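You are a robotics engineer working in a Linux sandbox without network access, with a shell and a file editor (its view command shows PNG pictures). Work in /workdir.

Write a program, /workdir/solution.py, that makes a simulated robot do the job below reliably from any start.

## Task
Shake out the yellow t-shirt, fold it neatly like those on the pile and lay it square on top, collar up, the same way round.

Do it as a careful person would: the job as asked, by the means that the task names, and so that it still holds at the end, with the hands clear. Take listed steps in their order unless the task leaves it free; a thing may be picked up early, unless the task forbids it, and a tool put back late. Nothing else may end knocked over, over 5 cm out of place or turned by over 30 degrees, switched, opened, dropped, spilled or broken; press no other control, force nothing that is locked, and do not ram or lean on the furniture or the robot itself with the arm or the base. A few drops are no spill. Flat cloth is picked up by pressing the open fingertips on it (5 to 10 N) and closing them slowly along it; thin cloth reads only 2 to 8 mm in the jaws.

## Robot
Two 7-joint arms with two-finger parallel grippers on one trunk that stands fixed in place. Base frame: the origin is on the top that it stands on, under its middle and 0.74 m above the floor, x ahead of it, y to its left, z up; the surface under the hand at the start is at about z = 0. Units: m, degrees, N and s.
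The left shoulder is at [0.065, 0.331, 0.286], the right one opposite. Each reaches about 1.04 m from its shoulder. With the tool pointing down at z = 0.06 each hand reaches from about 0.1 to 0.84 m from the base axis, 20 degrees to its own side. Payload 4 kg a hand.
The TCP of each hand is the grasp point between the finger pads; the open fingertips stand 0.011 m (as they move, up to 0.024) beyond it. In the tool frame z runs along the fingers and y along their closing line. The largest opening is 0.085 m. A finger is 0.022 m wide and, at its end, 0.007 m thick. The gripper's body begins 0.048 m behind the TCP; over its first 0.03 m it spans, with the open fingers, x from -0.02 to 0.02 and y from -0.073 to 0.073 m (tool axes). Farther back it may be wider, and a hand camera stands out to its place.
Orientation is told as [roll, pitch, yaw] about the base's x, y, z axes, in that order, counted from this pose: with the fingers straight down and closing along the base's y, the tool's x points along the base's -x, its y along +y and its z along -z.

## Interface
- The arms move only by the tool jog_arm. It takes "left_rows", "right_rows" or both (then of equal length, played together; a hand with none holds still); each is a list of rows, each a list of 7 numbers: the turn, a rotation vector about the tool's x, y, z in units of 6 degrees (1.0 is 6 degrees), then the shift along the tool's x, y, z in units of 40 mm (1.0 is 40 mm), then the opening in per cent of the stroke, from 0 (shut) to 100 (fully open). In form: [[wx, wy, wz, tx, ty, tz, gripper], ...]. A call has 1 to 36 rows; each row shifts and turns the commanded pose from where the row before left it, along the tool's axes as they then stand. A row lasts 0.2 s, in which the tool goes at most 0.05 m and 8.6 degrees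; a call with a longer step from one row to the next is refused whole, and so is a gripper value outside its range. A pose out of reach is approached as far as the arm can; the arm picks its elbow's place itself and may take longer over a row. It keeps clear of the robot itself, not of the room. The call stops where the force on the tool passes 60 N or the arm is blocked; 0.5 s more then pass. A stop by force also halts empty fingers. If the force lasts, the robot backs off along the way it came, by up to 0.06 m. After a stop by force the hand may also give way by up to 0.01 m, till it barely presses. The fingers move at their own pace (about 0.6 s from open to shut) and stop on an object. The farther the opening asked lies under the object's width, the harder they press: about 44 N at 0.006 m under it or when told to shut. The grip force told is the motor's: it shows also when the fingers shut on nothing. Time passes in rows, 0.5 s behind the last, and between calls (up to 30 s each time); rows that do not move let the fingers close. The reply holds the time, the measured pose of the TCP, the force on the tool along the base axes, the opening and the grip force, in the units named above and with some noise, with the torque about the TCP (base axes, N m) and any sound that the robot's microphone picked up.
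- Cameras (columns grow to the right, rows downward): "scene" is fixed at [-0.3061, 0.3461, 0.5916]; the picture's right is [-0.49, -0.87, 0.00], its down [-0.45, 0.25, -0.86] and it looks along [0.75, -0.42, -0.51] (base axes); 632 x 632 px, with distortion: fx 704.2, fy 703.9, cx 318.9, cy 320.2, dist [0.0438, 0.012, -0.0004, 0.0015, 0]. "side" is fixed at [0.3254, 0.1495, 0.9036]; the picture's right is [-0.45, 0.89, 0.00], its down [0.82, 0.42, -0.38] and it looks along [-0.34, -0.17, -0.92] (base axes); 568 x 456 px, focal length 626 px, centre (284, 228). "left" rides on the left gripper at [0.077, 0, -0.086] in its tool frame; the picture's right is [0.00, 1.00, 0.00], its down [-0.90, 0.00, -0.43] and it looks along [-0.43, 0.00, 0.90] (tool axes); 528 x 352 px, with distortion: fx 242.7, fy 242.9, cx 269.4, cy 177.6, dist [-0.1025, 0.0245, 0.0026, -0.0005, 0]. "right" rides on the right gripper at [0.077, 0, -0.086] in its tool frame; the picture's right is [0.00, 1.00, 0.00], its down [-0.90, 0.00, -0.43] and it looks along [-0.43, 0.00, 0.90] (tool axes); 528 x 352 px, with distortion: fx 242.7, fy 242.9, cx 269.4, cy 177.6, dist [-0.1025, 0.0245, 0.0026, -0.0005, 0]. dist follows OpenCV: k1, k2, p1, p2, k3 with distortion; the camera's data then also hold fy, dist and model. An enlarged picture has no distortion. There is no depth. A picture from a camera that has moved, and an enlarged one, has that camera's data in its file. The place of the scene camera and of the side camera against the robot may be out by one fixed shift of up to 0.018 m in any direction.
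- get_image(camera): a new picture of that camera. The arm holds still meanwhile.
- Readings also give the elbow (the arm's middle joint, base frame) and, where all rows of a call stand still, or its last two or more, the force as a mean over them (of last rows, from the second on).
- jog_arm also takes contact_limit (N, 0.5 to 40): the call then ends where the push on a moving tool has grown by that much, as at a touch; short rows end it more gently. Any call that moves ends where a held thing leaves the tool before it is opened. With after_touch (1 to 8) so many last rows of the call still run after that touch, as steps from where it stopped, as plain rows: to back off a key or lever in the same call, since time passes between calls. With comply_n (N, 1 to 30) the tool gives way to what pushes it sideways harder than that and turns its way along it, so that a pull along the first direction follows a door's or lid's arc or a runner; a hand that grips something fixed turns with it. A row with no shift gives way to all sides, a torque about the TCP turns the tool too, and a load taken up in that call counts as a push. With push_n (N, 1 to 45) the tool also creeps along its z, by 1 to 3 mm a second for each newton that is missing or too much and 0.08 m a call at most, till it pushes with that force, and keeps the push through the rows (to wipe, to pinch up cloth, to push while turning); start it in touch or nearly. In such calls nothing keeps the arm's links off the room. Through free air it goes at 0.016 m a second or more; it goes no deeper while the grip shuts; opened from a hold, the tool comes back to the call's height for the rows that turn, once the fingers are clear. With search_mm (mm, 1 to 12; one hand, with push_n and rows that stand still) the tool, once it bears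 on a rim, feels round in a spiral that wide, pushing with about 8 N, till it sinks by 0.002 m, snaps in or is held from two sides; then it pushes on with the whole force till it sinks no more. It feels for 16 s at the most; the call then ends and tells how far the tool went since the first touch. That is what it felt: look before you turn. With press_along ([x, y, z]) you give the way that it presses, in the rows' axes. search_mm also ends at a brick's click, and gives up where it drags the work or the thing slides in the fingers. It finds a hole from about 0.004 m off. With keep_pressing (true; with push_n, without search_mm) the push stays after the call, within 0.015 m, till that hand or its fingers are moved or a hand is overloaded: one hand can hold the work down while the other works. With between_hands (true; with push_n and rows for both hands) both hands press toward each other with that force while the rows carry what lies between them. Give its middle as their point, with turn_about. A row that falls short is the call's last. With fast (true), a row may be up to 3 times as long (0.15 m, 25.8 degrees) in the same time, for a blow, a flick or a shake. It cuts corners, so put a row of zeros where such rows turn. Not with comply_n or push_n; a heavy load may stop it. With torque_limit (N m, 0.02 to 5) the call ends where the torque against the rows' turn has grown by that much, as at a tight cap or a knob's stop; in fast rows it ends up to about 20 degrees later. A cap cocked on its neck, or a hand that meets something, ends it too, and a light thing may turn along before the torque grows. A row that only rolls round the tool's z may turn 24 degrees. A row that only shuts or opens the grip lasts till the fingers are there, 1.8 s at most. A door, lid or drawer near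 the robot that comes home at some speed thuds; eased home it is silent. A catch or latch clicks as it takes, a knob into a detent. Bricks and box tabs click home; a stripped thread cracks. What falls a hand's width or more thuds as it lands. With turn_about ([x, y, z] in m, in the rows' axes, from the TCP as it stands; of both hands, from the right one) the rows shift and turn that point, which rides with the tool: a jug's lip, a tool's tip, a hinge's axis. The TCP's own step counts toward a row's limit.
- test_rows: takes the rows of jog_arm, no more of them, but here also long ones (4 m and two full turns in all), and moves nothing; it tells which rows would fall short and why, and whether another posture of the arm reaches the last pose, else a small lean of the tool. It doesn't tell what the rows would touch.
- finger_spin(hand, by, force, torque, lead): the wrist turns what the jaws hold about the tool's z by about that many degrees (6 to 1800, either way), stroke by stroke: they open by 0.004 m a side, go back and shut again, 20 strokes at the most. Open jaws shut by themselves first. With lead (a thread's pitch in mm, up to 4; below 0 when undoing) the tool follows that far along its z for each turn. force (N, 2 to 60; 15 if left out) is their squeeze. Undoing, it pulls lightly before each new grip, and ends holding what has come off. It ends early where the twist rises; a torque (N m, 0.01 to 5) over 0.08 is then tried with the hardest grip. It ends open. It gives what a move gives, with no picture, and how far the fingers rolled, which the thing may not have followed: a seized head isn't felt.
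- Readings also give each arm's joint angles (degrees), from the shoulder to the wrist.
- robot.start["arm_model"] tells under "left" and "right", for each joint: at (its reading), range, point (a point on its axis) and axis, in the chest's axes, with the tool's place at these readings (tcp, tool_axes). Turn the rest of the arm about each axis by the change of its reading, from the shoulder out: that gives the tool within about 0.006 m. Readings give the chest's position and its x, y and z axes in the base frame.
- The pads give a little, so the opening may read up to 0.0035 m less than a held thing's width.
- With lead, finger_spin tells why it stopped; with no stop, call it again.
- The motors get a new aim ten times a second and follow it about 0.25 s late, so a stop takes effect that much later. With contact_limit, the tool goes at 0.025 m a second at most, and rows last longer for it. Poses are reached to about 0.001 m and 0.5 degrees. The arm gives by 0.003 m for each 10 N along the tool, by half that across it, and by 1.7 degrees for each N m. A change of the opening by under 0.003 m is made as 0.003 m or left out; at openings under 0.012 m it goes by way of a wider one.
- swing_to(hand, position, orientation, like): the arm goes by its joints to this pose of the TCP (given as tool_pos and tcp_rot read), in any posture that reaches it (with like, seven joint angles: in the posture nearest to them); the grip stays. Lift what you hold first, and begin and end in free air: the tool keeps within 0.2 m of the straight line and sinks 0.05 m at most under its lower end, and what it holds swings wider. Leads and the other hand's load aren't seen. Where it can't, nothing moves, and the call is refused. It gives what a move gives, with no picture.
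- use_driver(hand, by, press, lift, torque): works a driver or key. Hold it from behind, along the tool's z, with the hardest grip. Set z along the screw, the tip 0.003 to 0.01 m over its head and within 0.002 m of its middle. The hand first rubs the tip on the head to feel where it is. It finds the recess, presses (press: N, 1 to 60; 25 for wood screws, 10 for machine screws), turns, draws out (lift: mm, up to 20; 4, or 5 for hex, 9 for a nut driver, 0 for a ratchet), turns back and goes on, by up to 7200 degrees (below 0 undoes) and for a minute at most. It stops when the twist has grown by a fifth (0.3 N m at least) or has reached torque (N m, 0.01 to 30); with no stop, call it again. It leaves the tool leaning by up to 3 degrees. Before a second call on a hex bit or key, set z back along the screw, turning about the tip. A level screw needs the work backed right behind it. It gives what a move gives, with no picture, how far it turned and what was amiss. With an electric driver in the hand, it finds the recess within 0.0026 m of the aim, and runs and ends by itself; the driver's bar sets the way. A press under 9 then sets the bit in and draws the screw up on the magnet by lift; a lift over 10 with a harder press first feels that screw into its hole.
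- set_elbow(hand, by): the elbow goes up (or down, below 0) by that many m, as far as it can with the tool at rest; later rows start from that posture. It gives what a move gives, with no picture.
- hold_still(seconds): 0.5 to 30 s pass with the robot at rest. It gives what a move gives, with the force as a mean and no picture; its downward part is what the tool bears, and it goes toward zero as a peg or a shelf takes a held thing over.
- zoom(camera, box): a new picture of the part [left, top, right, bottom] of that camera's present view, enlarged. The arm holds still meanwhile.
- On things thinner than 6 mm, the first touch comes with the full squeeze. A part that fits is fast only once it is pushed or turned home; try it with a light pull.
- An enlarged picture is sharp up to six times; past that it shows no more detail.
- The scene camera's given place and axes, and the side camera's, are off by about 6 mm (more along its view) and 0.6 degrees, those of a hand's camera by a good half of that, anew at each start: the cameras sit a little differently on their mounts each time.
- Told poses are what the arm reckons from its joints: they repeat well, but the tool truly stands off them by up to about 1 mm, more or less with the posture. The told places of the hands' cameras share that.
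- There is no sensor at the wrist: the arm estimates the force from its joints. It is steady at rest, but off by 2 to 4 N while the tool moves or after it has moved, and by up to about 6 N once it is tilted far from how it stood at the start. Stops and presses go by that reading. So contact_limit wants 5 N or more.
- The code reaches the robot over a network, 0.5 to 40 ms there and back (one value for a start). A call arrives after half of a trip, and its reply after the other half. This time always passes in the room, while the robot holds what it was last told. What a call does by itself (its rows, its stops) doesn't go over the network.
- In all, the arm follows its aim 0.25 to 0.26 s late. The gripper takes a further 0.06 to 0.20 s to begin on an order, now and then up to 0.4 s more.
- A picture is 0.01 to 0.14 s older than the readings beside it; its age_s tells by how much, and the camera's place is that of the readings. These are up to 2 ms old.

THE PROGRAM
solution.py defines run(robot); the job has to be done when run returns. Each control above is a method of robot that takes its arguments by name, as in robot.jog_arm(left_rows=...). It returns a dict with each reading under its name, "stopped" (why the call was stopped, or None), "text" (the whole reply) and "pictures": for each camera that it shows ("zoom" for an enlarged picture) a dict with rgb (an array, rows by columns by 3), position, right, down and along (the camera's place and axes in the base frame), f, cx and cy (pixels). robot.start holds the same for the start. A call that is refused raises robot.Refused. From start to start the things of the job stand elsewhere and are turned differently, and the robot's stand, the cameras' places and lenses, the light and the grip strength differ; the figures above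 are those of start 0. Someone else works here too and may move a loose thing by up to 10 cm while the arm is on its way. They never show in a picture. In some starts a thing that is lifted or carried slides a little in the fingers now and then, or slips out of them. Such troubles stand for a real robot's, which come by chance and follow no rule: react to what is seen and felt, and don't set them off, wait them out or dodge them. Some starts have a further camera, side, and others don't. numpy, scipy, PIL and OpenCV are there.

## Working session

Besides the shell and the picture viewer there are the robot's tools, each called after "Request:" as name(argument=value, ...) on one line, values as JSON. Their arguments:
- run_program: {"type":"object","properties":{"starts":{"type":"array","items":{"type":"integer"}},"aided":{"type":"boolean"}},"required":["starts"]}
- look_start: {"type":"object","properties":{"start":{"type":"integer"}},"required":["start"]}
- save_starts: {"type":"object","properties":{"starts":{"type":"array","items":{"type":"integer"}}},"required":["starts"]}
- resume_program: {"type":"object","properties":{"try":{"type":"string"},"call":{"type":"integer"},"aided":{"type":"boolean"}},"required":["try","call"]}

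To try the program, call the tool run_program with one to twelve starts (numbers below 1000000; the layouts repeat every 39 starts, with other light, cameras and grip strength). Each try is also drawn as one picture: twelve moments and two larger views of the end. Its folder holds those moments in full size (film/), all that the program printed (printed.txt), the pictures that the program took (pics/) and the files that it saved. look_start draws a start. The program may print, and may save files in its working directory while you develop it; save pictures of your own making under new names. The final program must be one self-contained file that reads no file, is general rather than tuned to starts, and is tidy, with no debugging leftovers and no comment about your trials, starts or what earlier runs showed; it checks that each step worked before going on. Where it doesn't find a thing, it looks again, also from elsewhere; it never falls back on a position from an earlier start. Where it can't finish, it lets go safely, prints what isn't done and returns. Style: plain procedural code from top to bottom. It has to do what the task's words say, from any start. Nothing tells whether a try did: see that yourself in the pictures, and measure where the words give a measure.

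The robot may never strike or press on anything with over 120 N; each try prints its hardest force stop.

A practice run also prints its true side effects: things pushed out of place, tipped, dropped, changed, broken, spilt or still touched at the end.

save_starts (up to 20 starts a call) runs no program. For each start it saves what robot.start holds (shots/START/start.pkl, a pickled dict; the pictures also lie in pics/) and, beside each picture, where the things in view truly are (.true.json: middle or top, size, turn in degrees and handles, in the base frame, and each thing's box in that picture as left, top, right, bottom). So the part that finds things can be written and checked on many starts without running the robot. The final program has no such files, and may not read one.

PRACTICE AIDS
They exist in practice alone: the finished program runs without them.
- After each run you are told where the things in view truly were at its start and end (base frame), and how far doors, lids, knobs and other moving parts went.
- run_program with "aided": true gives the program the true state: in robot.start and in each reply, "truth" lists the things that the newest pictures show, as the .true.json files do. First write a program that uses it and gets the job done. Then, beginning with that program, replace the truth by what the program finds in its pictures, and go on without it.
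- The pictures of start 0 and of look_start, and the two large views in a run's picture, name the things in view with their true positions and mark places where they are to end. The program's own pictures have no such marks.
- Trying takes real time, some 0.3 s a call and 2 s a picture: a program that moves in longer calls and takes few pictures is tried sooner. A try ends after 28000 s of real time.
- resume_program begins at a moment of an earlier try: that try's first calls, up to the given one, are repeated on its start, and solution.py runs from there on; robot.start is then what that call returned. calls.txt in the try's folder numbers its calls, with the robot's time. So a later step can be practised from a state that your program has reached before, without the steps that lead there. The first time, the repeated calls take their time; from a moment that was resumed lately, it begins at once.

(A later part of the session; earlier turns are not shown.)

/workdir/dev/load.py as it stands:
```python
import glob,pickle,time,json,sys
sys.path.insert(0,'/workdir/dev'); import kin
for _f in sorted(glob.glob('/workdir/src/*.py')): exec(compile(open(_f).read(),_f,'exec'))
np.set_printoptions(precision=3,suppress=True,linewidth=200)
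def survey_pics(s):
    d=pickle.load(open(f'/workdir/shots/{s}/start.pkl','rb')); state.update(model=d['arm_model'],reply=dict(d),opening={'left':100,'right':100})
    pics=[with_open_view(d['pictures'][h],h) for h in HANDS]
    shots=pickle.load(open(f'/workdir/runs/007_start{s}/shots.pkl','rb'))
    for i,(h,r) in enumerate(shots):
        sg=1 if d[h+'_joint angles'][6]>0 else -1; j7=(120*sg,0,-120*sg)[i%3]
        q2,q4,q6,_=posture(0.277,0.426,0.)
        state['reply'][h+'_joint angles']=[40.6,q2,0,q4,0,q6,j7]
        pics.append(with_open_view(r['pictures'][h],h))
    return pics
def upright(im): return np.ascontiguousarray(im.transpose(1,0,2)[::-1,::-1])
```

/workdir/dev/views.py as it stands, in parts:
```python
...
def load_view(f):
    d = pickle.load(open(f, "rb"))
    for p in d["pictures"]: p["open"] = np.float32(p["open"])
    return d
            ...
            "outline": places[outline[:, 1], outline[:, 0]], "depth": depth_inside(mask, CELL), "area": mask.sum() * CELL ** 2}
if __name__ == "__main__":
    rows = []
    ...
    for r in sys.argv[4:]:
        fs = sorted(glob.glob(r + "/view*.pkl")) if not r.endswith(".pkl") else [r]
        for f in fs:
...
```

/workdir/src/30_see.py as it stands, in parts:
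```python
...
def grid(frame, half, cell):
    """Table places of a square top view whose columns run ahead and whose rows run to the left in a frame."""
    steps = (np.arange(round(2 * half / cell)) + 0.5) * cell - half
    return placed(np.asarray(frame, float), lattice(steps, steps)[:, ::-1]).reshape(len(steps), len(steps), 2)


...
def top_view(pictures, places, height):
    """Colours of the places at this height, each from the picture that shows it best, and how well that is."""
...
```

Request:
run_program(starts=[80,82,86,88,89,91,83,94,85,95,96,108], aided=true)

```text
start 80: the program ran to its end; ended at 561 s after 224 calls; force stops 0; side effects: none; picture: runs/023_start80/film.png
truly, at the start (base frame, m): yellow t-shirt middle [0.389, 0.078, 0.03], its own corners (two of the hem, then the upper outer ends) [[0.317, 0.113, 0.002], [0.373, 0.052, 0.005], [0.361, -0.004, 0.001], [0.352, 0.176, 0.001]], the middle of its top edge [0.482, 0.034, 0.009], 18% lying open; folded red t-shirt middle [0.297, -0.37, 0.052], turned -90.0 degrees; folded cream t-shirt middle [0.308, -0.371, 0.031], turned -89.0 degrees; folded green t-shirt middle [0.3, -0.367, 0.01], turned -91.0 degrees
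truly, at the end (base frame, m): yellow t-shirt middle [0.314, 0.05, 0.007], its own corners (two of the hem, then the upper outer ends) [[0.448, 0.265, 0.026], [0.503, 0.211, 0.029], [0.251, -0.095, 0.02], [0.236, -0.044, 0.03]], the middle of its top edge [0.176, -0.115, 0.002], 55% lying open
CRASH SystemError('too long')

start 82: the program ran to its end; ended at 473 s after 181 calls; force stops 0; side effects: none; picture: runs/023_start82/film.png
truly, at the start (base frame, m): yellow t-shirt middle [0.378, 0.223, 0.03], its own corners (two of the hem, then the upper outer ends) [[0.312, 0.269, 0.002], [0.357, 0.2, 0.005], [0.337, 0.147, 0.001], [0.356, 0.326, 0.001]], the middle of its top edge [0.462, 0.166, 0.009], 17% lying open; folded red t-shirt middle [0.347, -0.27, 0.052], turned -90.0 degrees; folded cream t-shirt middle [0.358, -0.271, 0.031], turned -89.0 degrees; folded green t-shirt middle [0.35, -0.267, 0.01], turned -91.0 degrees
truly, at the end (base frame, m): yellow t-shirt middle [0.341, -0.269, 0.074], its own corners (two of the hem, then the upper outer ends) [[0.429, -0.186, 0.069], [0.421, -0.322, 0.069], [0.424, -0.301, 0.077], [0.368, -0.218, 0.076]], the middle of its top edge [0.473, -0.25, 0.052], 31% lying open; folded red t-shirt middle [0.347, -0.27, 0.052], turned -90.0 degrees; folded cream t-shirt middle [0.358, -0.271, 0.031], turned -89.0 degrees
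The yellow shirt lies folded on the pile.

start 86: the program ran to its end; ended at 560 s after 216 calls; force stops 0; side effects: none; picture: runs/023_start86/film.png
truly, at the start (base frame, m): yellow t-shirt middle [0.394, 0.146, 0.03], its own corners (two of the hem, then the upper outer ends) [[0.322, 0.181, 0.002], [0.378, 0.12, 0.005], [0.366, 0.064, 0.001], [0.358, 0.244, 0.001]], the middle of its top edge [0.487, 0.102, 0.009], 18% lying open; folded red t-shirt middle [0.297, -0.32, 0.052], turned -90.0 degrees; folded cream t-shirt middle [0.308, -0.321, 0.031], turned -89.0 degrees; folded green t-shirt middle [0.3, -0.318, 0.01], turned -91.0 degrees
truly, at the end (base frame, m): yellow t-shirt middle [0.289, 0.072, 0.007], its own corners (two of the hem, then the upper outer ends) [[0.325, 0.361, 0.007], [0.552, 0.169, 0.002], [0.372, -0.143, 0.001], [0.105, 0.036, 0.037]], the middle of its top edge [0.161, -0.096, 0.01], 84% lying open; folded red t-shirt middle [0.297, -0.32, 0.052], turned -90.0 degrees; folded cream t-shirt middle [0.308, -0.321, 0.031], turned -89.0 degrees; folded green t-shirt middle [0.3, -0.318, 0.01], turned -91.0 degrees
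trying again: the fingers did not get hold of the cloth
CRASH SystemError('too long')

start 88: the program ran to its end; ended at 561 s after 207 calls; force stops 0; side effects: wash tee is still touched; picture: runs/023_start88/film.png
truly, at the start (base frame, m): yellow t-shirt middle [0.314, 0.099, 0.03], its own corners (two of the hem, then the upper outer ends) [[0.236, 0.117, 0.002], [0.304, 0.07, 0.005], [0.306, 0.013, 0.001], [0.256, 0.186, 0.001]], the middle of its top edge [0.414, 0.078, 0.009], 18% lying open; folded red t-shirt middle [0.297, -0.37, 0.052], turned -90.0 degrees; folded cream t-shirt middle [0.308, -0.371, 0.031], turned -89.0 degrees; folded green t-shirt middle [0.299, -0.368, 0.01], turned -91.0 degrees
truly, at the end (base frame, m): yellow t-shirt middle [0.342, 0.109, 0.153], its own corners (two of the hem, then the upper outer ends) [[0.527, -0.01, 0.004], [0.259, 0.116, 0.004], [0.165, 0.188, 0.127], [0.532, 0.077, 0.306]], the middle of its top edge [0.269, 0.122, 0.298], 29% lying open
trying again: the cloth is not in the fingers
CRASH SystemError('too long')

start 89: the program ran to its end; ended at 561 s after 217 calls; force stops 0; side effects: none; picture: runs/023_start89/film.png
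truly, at the start (base frame, m): yellow t-shirt middle [0.401, 0.138, 0.03], its own corners (two of the hem, then the upper outer ends) [[0.321, 0.133, 0.002], [0.399, 0.108, 0.005], [0.416, 0.053, 0.001], [0.32, 0.205, 0.001]], the middle of its top edge [0.503, 0.146, 0.009], 18% lying open; folded red t-shirt middle [0.347, -0.32, 0.052], turned -90.0 degrees; folded cream t-shirt middle [0.358, -0.321, 0.031], turned -89.0 degrees; folded green t-shirt middle [0.35, -0.318, 0.01], turned -91.0 degrees
truly, at the end (base frame, m): yellow t-shirt middle [0.265, 0.006, 0.006], its own corners (two of the hem, then the upper outer ends) [[0.537, 0.134, 0.011], [0.476, -0.205, 0.003], [0.158, -0.113, 0.001], [0.184, 0.266, 0.001]], the middle of its top edge [0.093, 0.007, 0.002], 81% lying open; folded red t-shirt middle [0.347, -0.32, 0.052], turned -90.0 degrees; folded cream t-shirt middle [0.358, -0.321, 0.031], turned -89.0 degrees; folded green t-shirt middle [0.35, -0.318, 0.01], turned -91.0 degrees
trying again: the fingers did not get hold of the cloth
trying again: the fingers did not get hold of the cloth
CRASH SystemError('too long')

start 91: the program ran to its end; ended at 443 s after 181 calls; force stops 0; side effects: none; picture: runs/023_start91/film.png
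truly, at the start (base frame, m): yellow t-shirt middle [0.367, 0.113, 0.03], its own corners (two of the hem, then the upper outer ends) [[0.294, 0.145, 0.002], [0.352, 0.087, 0.005], [0.343, 0.031, 0.001], [0.326, 0.21, 0.001]], the middle of its top edge [0.462, 0.074, 0.009], 18% lying open; folded red t-shirt middle [0.347, -0.32, 0.052], turned -90.0 degrees; folded cream t-shirt middle [0.358, -0.321, 0.031], turned -89.0 degrees
truly, at the end (base frame, m): yellow t-shirt middle [0.343, -0.317, 0.074], its own corners (two of the hem, then the upper outer ends) [[0.447, -0.246, 0.071], [0.443, -0.384, 0.069], [0.383, -0.301, 0.078], [0.388, -0.249, 0.077]], the middle of its top edge [0.471, -0.311, 0.056], 30% lying open; folded red t-shirt middle [0.347, -0.32, 0.052], turned -90.0 degrees; folded cream t-shirt middle [0.358, -0.321, 0.031], turned -89.0 degrees; folded green t-shirt middle [0.35, -0.318, 0.01], turned -91.0 degrees
The yellow shirt lies folded on the pile.

start 83: the program ran to its end; ended at 564 s after 213 calls; force stops 0; side effects: none; picture: runs/023_start83/film.png
truly, at the start (base frame, m): yellow t-shirt middle [0.368, -0.081, 0.03], its own corners (two of the hem, then the upper outer ends) [[0.309, -0.136, 0.002], [0.386, -0.106, 0.005], [0.434, -0.138, 0.001], [0.263, -0.08, 0.001]], the middle of its top edge [0.442, -0.011, 0.009], 18% lying open; folded red t-shirt middle [0.613, -0.405, 0.052], turned -45.0 degrees; folded cream t-shirt middle [0.622, -0.397, 0.031], turned -44.0 degrees; folded green t-shirt middle [0.613, -0.401, 0.01], turned -46.0 degrees
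truly, at the end (base frame, m): yellow t-shirt middle [0.42, -0.04, 0.005], its own corners (two of the hem, then the upper outer ends) [[0.396, -0.341, 0.008], [0.135, -0.111, 0.003], [0.315, 0.233, 0.003], [0.639, -0.089, 0.022]], the middle of its top edge [0.459, 0.015, 0.006], 81% lying open
trying again: the fingers did not get hold of the cloth
trying again: the fingers did not get hold of the cloth
trying again: the fingers did not get hold of the cloth
CRASH SystemError('too long')

start 94: the program ran to its end; ended at 426 s after 159 calls; force stops 0; side effects: none; picture: runs/023_start94/film.png
truly, at the start (base frame, m): yellow t-shirt middle [0.359, 0.048, 0.03], its own corners (two of the hem, then the upper outer ends) [[0.279, 0.039, 0.002], [0.359, 0.017, 0.005], [0.379, -0.036, 0.001], [0.275, 0.111, 0.001]], the middle of its top edge [0.46, 0.061, 0.009], 18% lying open; folded red t-shirt middle [0.613, -0.335, 0.052], turned -45.0 degrees; folded cream t-shirt middle [0.622, -0.327, 0.031], turned -44.0 degrees; folded green t-shirt middle [0.613, -0.331, 0.01], turned -46.0 degrees
truly, at the end (base frame, m): yellow t-shirt middle [0.617, -0.347, 0.075], its own corners (two of the hem, then the upper outer ends) [[0.654, -0.249, 0.067], [0.731, -0.321, 0.068], [0.72, -0.346, 0.073], [0.609, -0.282, 0.071]], the middle of its top edge [0.705, -0.249, 0.061], 28% lying open; folded red t-shirt middle [0.619, -0.336, 0.052], turned -45.0 degrees; folded cream t-shirt middle [0.622, -0.327, 0.031], turned -44.0 degrees
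The yellow shirt lies folded on the pile.

start 85: the program ran to its end; ended at 417 s after 164 calls; force stops 0; side effects: none; picture: runs/023_start85/film.png
truly, at the start (base frame, m): yellow t-shirt middle [0.206, -0.028, 0.03], its own corners (two of the hem, then the upper outer ends) [[0.144, -0.079, 0.002], [0.222, -0.054, 0.005], [0.268, -0.088, 0.001], [0.101, -0.021, 0.001]], the middle of its top edge [0.284, 0.037, 0.009], 17% lying open; folded red t-shirt middle [0.542, -0.335, 0.052], turned -45.0 degrees; folded cream t-shirt middle [0.551, -0.327, 0.031], turned -44.0 degrees
truly, at the end (base frame, m): yellow t-shirt middle [0.533, -0.35, 0.074], its own corners (two of the hem, then the upper outer ends) [[0.568, -0.238, 0.067], [0.654, -0.328, 0.069], [0.539, -0.312, 0.067], [0.517, -0.281, 0.082]], the middle of its top edge [0.638, -0.265, 0.064], 30% lying open; folded red t-shirt middle [0.542, -0.335, 0.052], turned -45.0 degrees; folded cream t-shirt middle [0.551, -0.327, 0.031], turned -44.0 degrees
The yellow shirt lies folded on the pile.

start 95: the program ran to its end; ended at 424 s after 169 calls; force stops 0; side effects: none; picture: runs/023_start95/film.png
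truly, at the start (base frame, m): yellow t-shirt middle [0.291, -0.123, 0.03], its own corners (two of the hem, then the upper outer ends) [[0.211, -0.132, 0.002], [0.291, -0.154, 0.005], [0.31, -0.207, 0.001], [0.207, -0.059, 0.001]], the middle of its top edge [0.392, -0.11, 0.009], 18% lying open; folded red t-shirt middle [0.542, -0.405, 0.052], turned -45.0 degrees; folded cream t-shirt middle [0.551, -0.397, 0.031], turned -44.0 degrees; folded green t-shirt middle [0.542, -0.401, 0.01], turned -46.0 degrees
truly, at the end (base frame, m): yellow t-shirt middle [0.535, -0.421, 0.075], its own corners (two of the hem, then the upper outer ends) [[0.56, -0.295, 0.074], [0.643, -0.387, 0.069], [0.623, -0.419, 0.077], [0.539, -0.335, 0.078]], the middle of its top edge [0.632, -0.332, 0.064], 29% lying open; folded red t-shirt middle [0.542, -0.405, 0.052], turned -45.0 degrees; folded cream t-shirt middle [0.551, -0.397, 0.031], turned -44.0 degrees
The yellow shirt lies folded on the pile.

start 96: the program ran to its end; ended at 408 s after 155 calls; force stops 0; side effects: none; picture: runs/023_start96/film.png
truly, at the start (base frame, m): yellow t-shirt middle [0.279, 0.113, 0.03], its own corners (two of the hem, then the upper outer ends) [[0.259, 0.035, 0.002], [0.307, 0.102, 0.005], [0.364, 0.102, 0.001], [0.19, 0.057, 0.001]], the middle of its top edge [0.302, 0.213, 0.009], 18% lying open
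truly, at the end (base frame, m): yellow t-shirt middle [0.731, 0.015, 0.072], its own corners (two of the hem, then the upper outer ends) [[0.679, 0.102, 0.076], [0.828, 0.091, 0.06], [0.822, 0.035, 0.07], [0.675, 0.068, 0.076]], the middle of its top edge [0.734, 0.158, 0.064], 31% lying open; folded red t-shirt middle [0.72, 0.047, 0.052], turned 0.0 degrees; folded cream t-shirt middle [0.721, 0.058, 0.031], turned 1.0 degrees
The yellow shirt lies folded on the pile.

start 108: the program ran to its end; ended at 459 s after 177 calls; force stops 0; side effects: none; picture: runs/023_start108/film.png
truly, at the start (base frame, m): yellow t-shirt middle [0.362, 0.081, 0.03], its own corners (two of the hem, then the upper outer ends) [[0.316, 0.015, 0.002], [0.385, 0.06, 0.005], [0.438, 0.039, 0.001], [0.259, 0.06, 0.001]], the middle of its top edge [0.42, 0.165, 0.009], 17% lying open; folded red t-shirt middle [0.82, 0.047, 0.052], turned 0.0 degrees
truly, at the end (base frame, m): yellow t-shirt middle [0.829, 0.025, 0.074], its own corners (two of the hem, then the upper outer ends) [[0.753, 0.122, 0.067], [0.924, 0.107, 0.064], [0.907, 0.092, 0.075], [0.766, 0.063, 0.074]], the middle of its top edge [0.83, 0.167, 0.063], 31% lying open; folded red t-shirt middle [0.82, 0.047, 0.052], turned 0.0 degrees
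The yellow shirt lies folded on the pile.
```

```bash
cd /workdir; python3 dev/views.py v/a.png 9 210 runs/023_start{80,86,88}; python3 dev/views.py v/b.png 9 210 runs/023_start{89,83}; python3 dev/views.py v/c.png 9 210 runs/023_start{82,91,94,85}; python3 dev/views.py v/d.png 9 210 runs/023_start{95,96,108}
```

```text
(no output)
```

View /workdir/v/a.png

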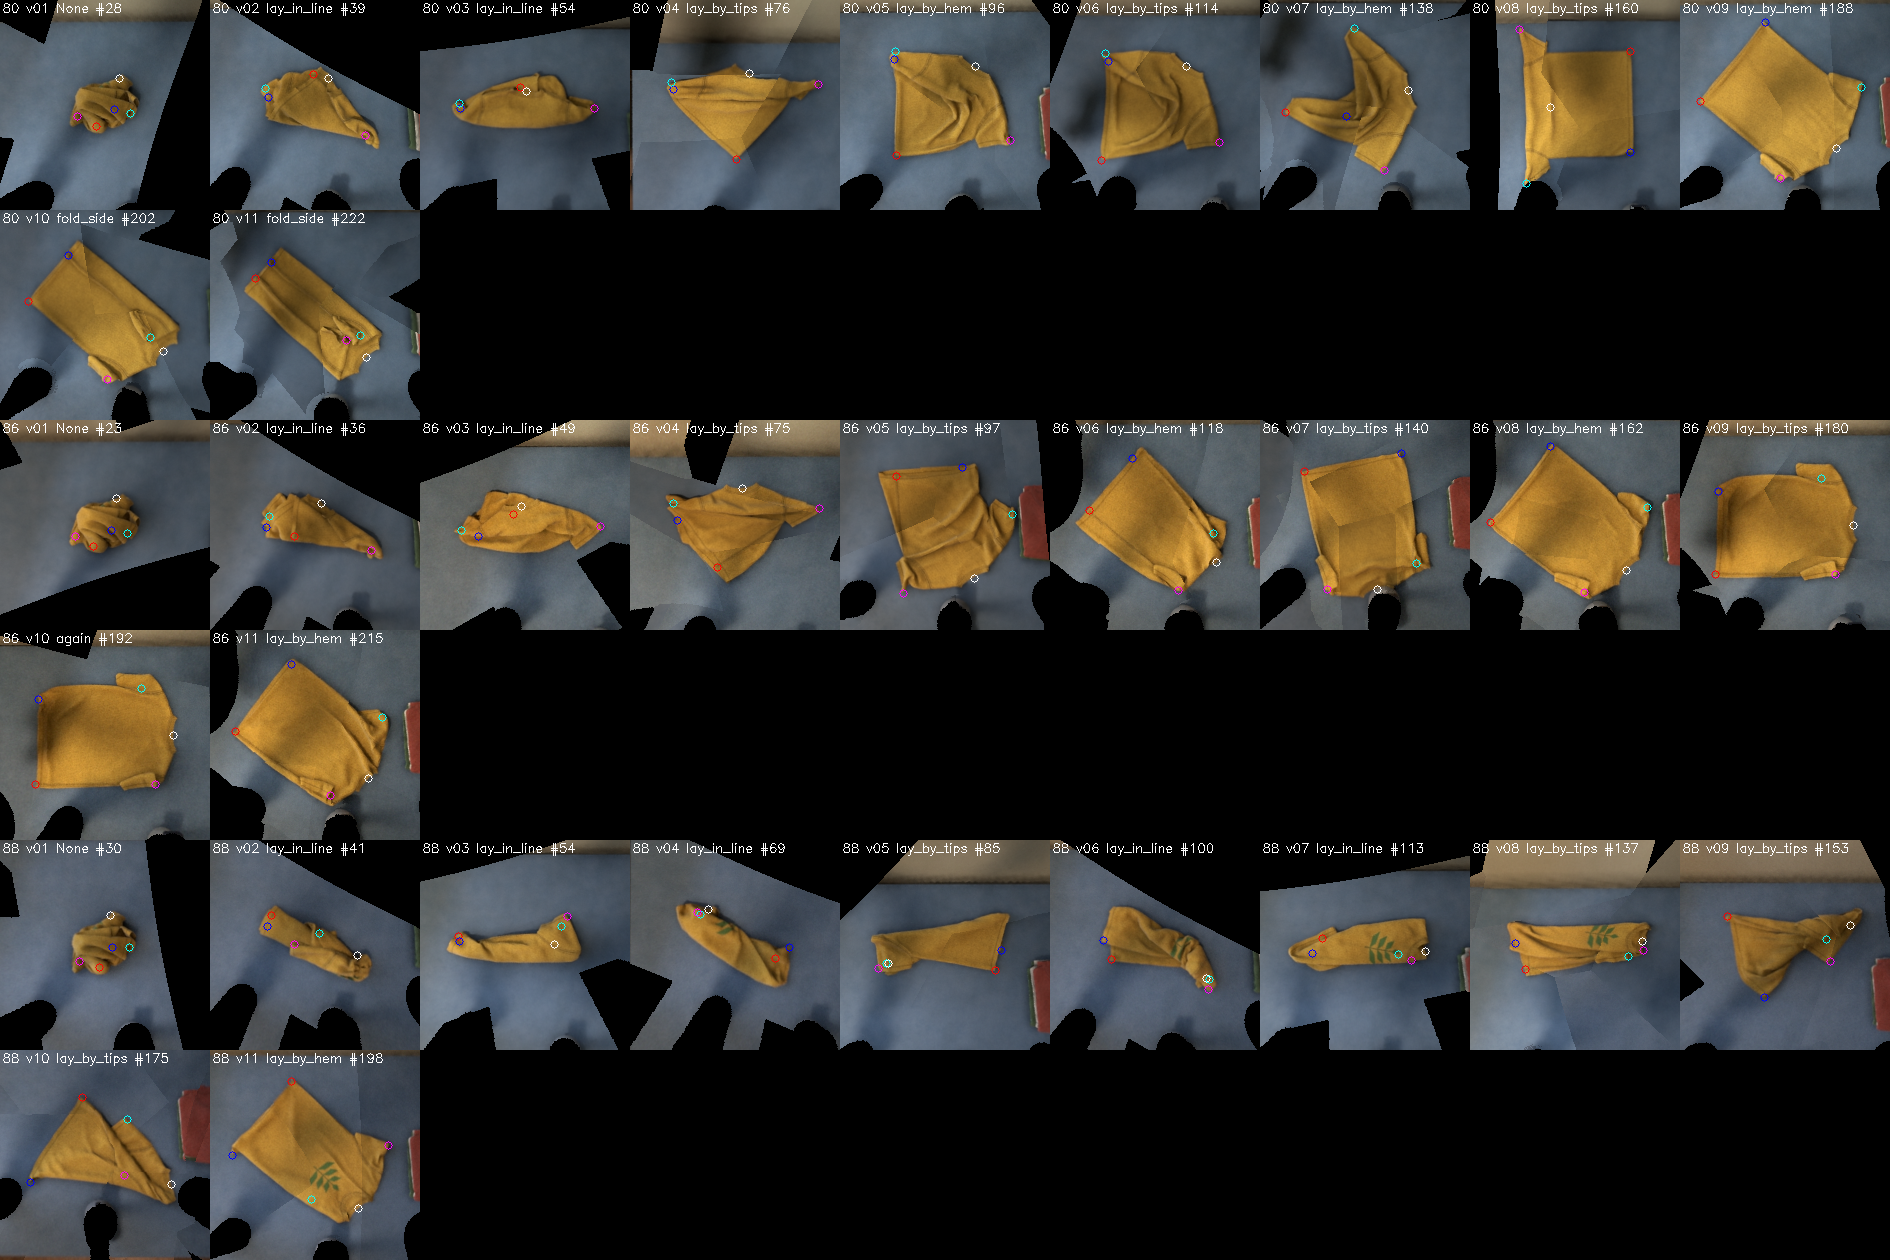

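View /workdir/v/b.png

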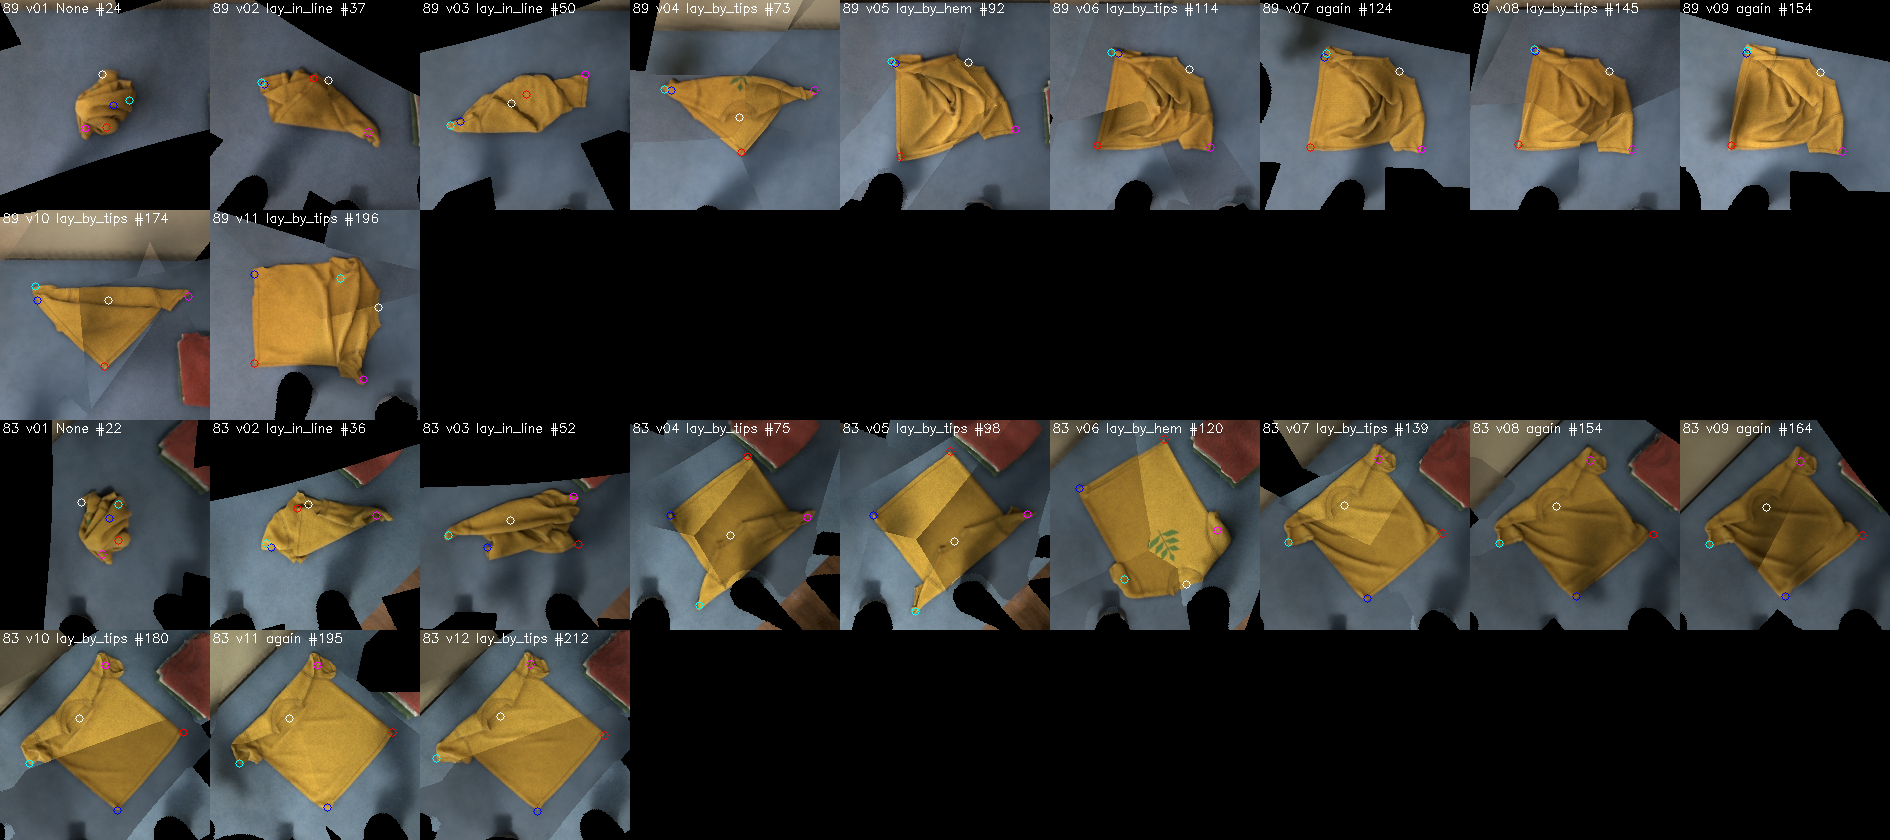

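View /workdir/v/c.png

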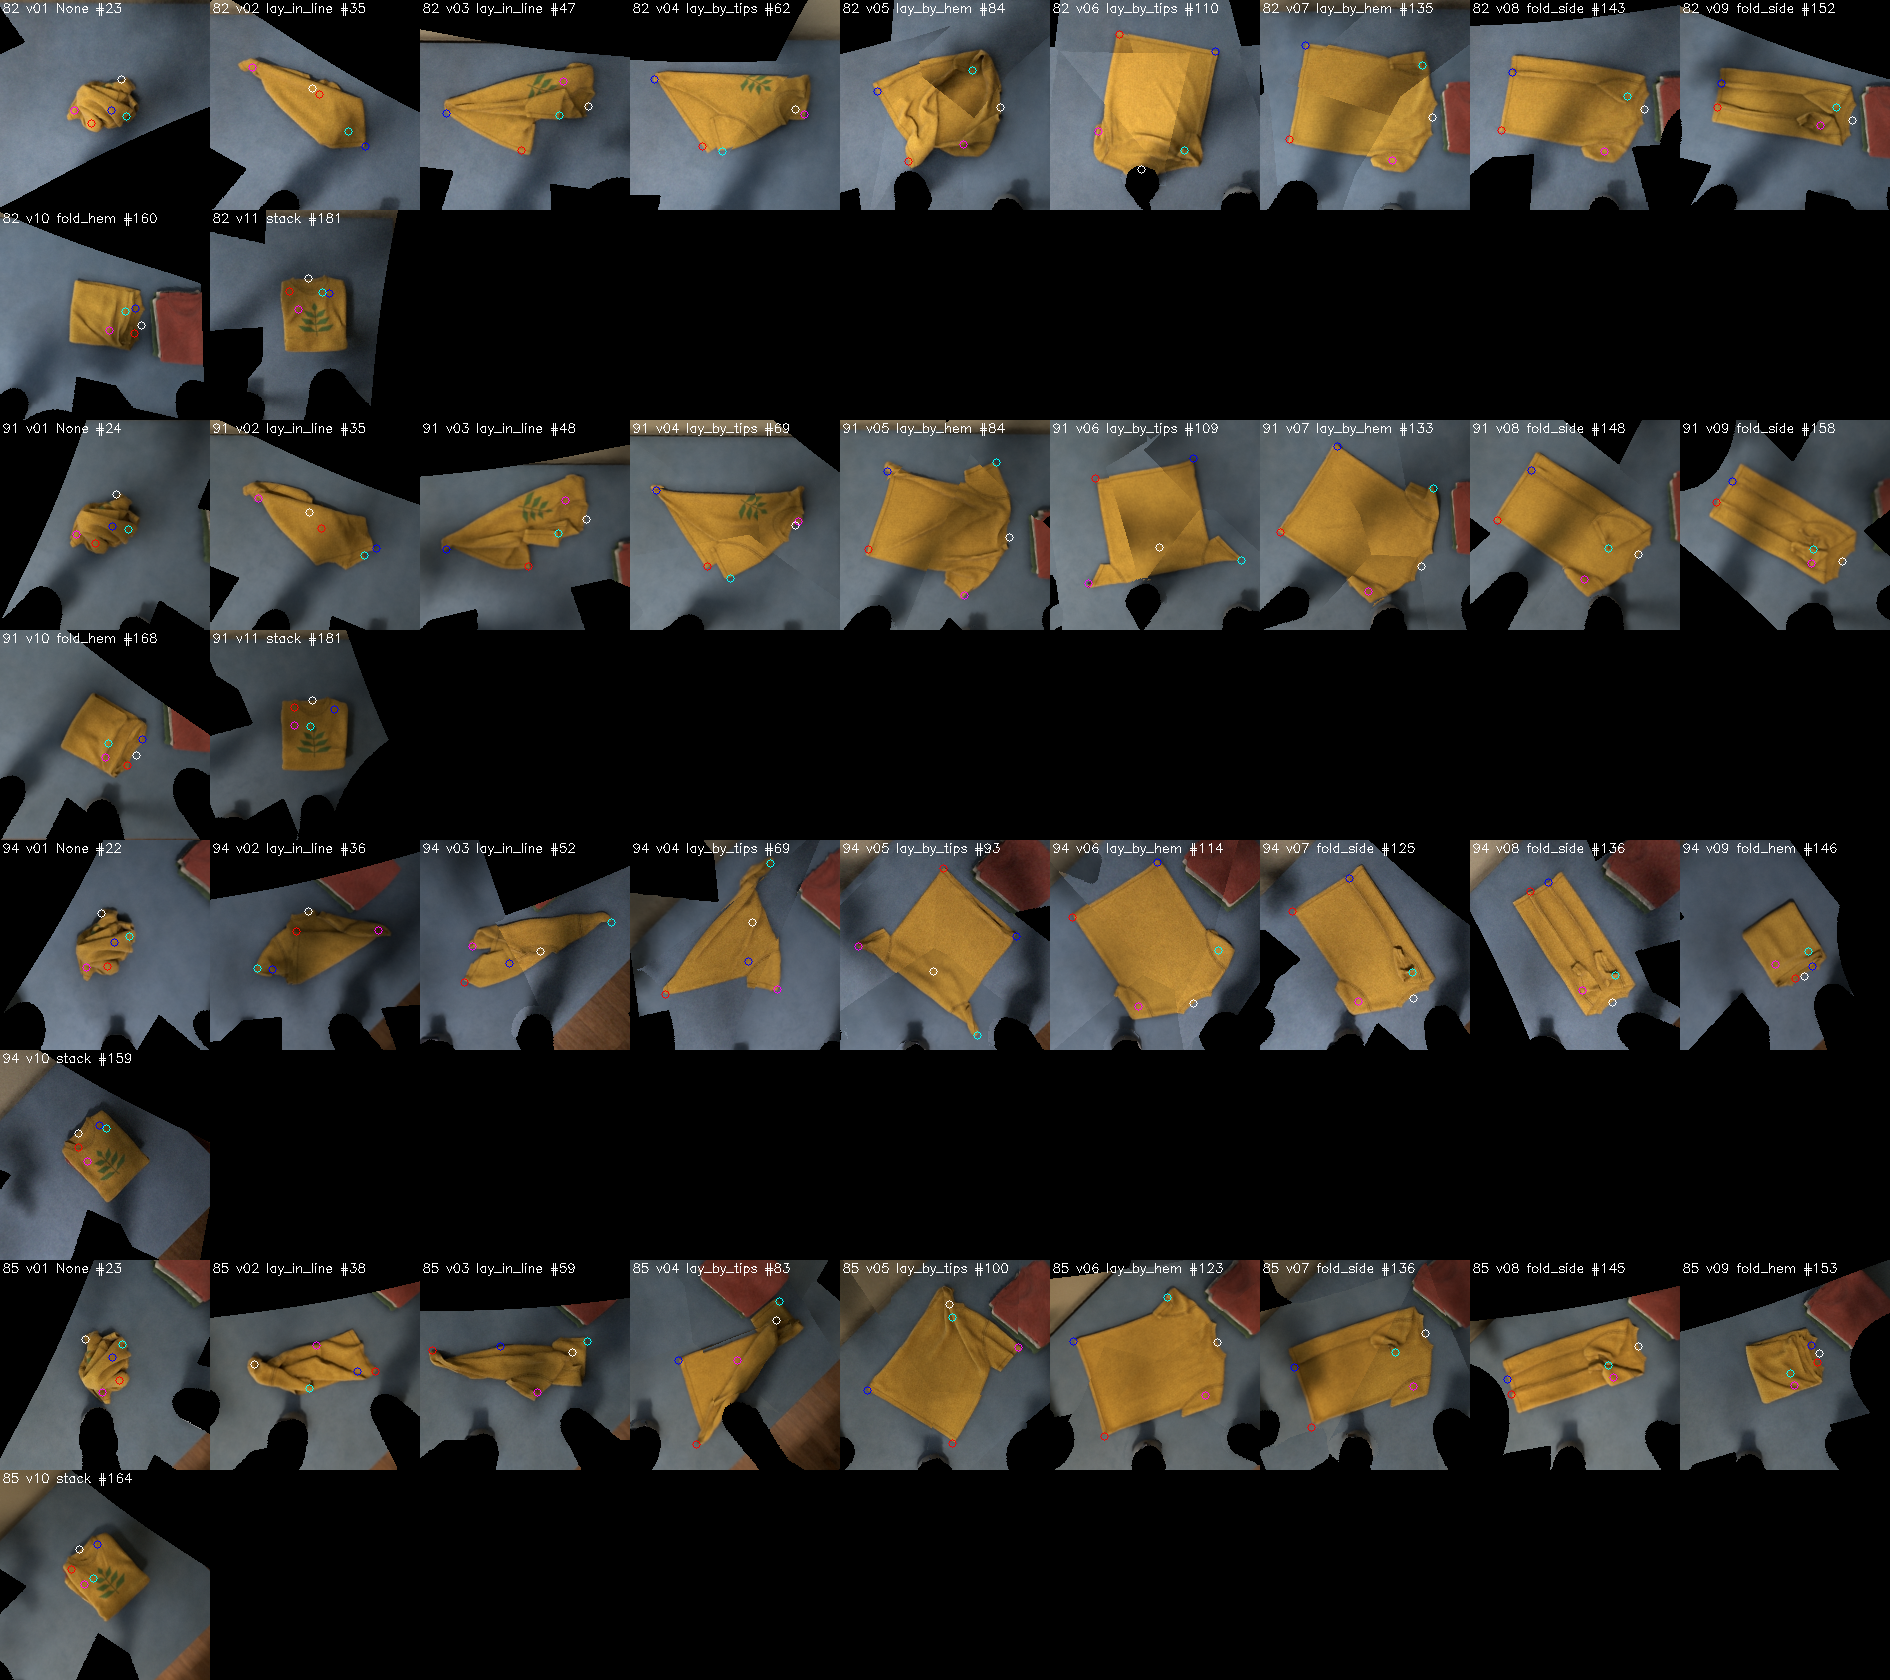

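View /workdir/v/d.png

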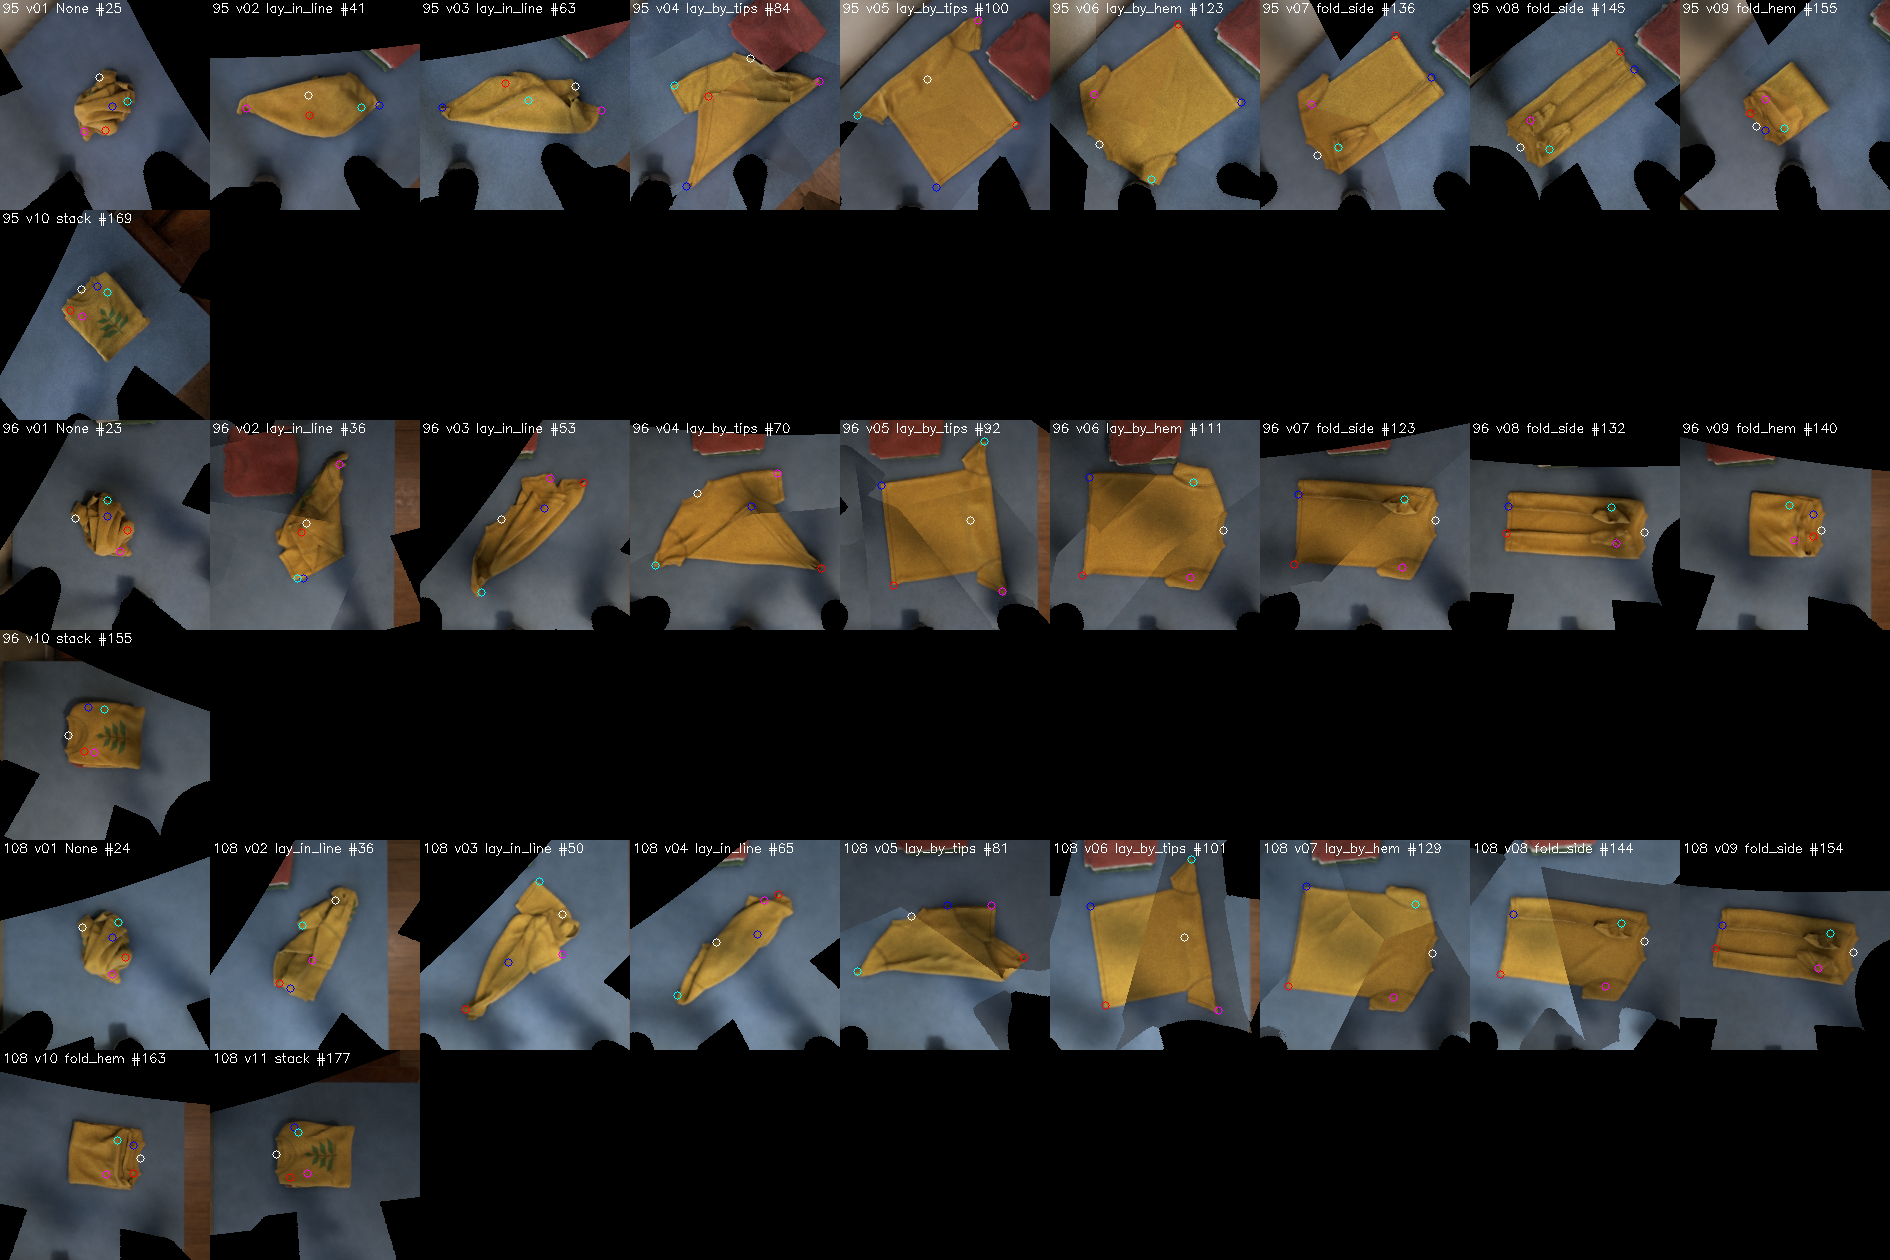

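```bash
cd /workdir; ls runs/023_start82/film | tail -5; cat > dev/ends.py <<'E'
# final states: python3 dev/ends.py out run_dirs...  (own top view in the true pile frame + the two large views)
import sys,glob,pickle,os
sys.argv, args = sys.argv[:1], sys.argv[1:]
exec(open('/workdir/dev/views.py').read().split('if __name__')[0])
rows=[]
for r in args[1:]:
    fs=sorted(glob.glob(r+'/view*.pkl')); tiles=[]
    if fs:
        d=load_view(fs[-1]); t=d['truth'].get('folded red t-shirt'); fr=np.r_[t['centre'][:2],t['yaw']+90] if t else d['pile']['frame']
        pl=np.ascontiguousarray(grid([*fr[:2],fr[2]-90],0.17,0.001)[::-1]); im=np.ascontiguousarray(top_view(d['pictures'],pl,0.068)[0])
        im=cv2.convertScaleAbs(im,alpha=190/np.percentile(im.max(-1),95))
        cv2.rectangle(im,(170-107,170-122),(170+107,170+122),(255,255,255),1); cv2.putText(im,r.split('start')[-1],(4,16),0,0.6,(255,255,255),2); tiles.append(im)
    for f in sorted(glob.glob(r+'/film/end*.png')+glob.glob(r+'/film/*large*.png')):
        im=cv2.imread(f)[...,::-1]; tiles.append(cv2.resize(im,(im.shape[1]*340//im.shape[0],340),interpolation=cv2.INTER_AREA))
    rows.append(np.hstack(tiles))
w=max(r.shape[1] for r in rows); n=max(1,1900//w); rows=[np.pad(r,((0,0),(0,w-r.shape[1]),(0,0))) for r in rows]
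while len(rows)%n: rows.append(rows[0]*0)
cv2.imwrite(args[0],np.vstack([np.hstack(rows[i:i+n]) for i in range(0,len(rows),n)])[...,::-1])
E
python3 dev/ends.py v/a.png runs/023_start{82,91,94,85,95,96,108}; for s in 82 91 94 85 95 96 108; do grep sides runs/023_start$s/log.txt | cut -c1-120; done
```

```text
07_237s.png
08_284s.png
09_336s.png
10_417s.png
11_473s.png
  431 3420 #164 sides [ 0.215 -0.104  0.445  0.104] size [0.23  0.208]
  473 3655 #181 sides [-0.125 -0.11   0.119  0.106] size [0.244 0.216]
  420 2752 #170 sides [ 0.215 -0.106  0.446  0.108] size [0.231 0.214]
  443 3014 #181 sides [-0.116 -0.109  0.12   0.113] size [0.236 0.222]
  400 2735 #148 sides [ 0.215 -0.102  0.449  0.102] size [0.234 0.204]
  426 3011 #159 sides [-0.12  -0.107  0.126  0.098] size [0.246 0.205]
  395 3017 #155 sides [ 0.217 -0.1    0.443  0.1  ] size [0.226 0.2  ]
  417 3292 #164 sides [-0.131 -0.114  0.112  0.098] size [0.243 0.212]
  393 2562 #157 sides [ 0.216 -0.101  0.443  0.1  ] size [0.228 0.201]
  424 2839 #169 sides [-0.124 -0.106  0.111  0.094] size [0.235 0.199]
  378 2836 #142 sides [ 0.213 -0.107  0.456  0.103] size [0.243 0.21 ]
  408 3120 #155 sides [-0.136 -0.118  0.112  0.102] size [0.248 0.22 ]
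  429 2816 #165 sides [ 0.212 -0.103  0.45   0.104] size [0.238 0.208]
  459 3084 #177 sides [-0.132 -0.117  0.118  0.095] size [0.25  0.212]
```

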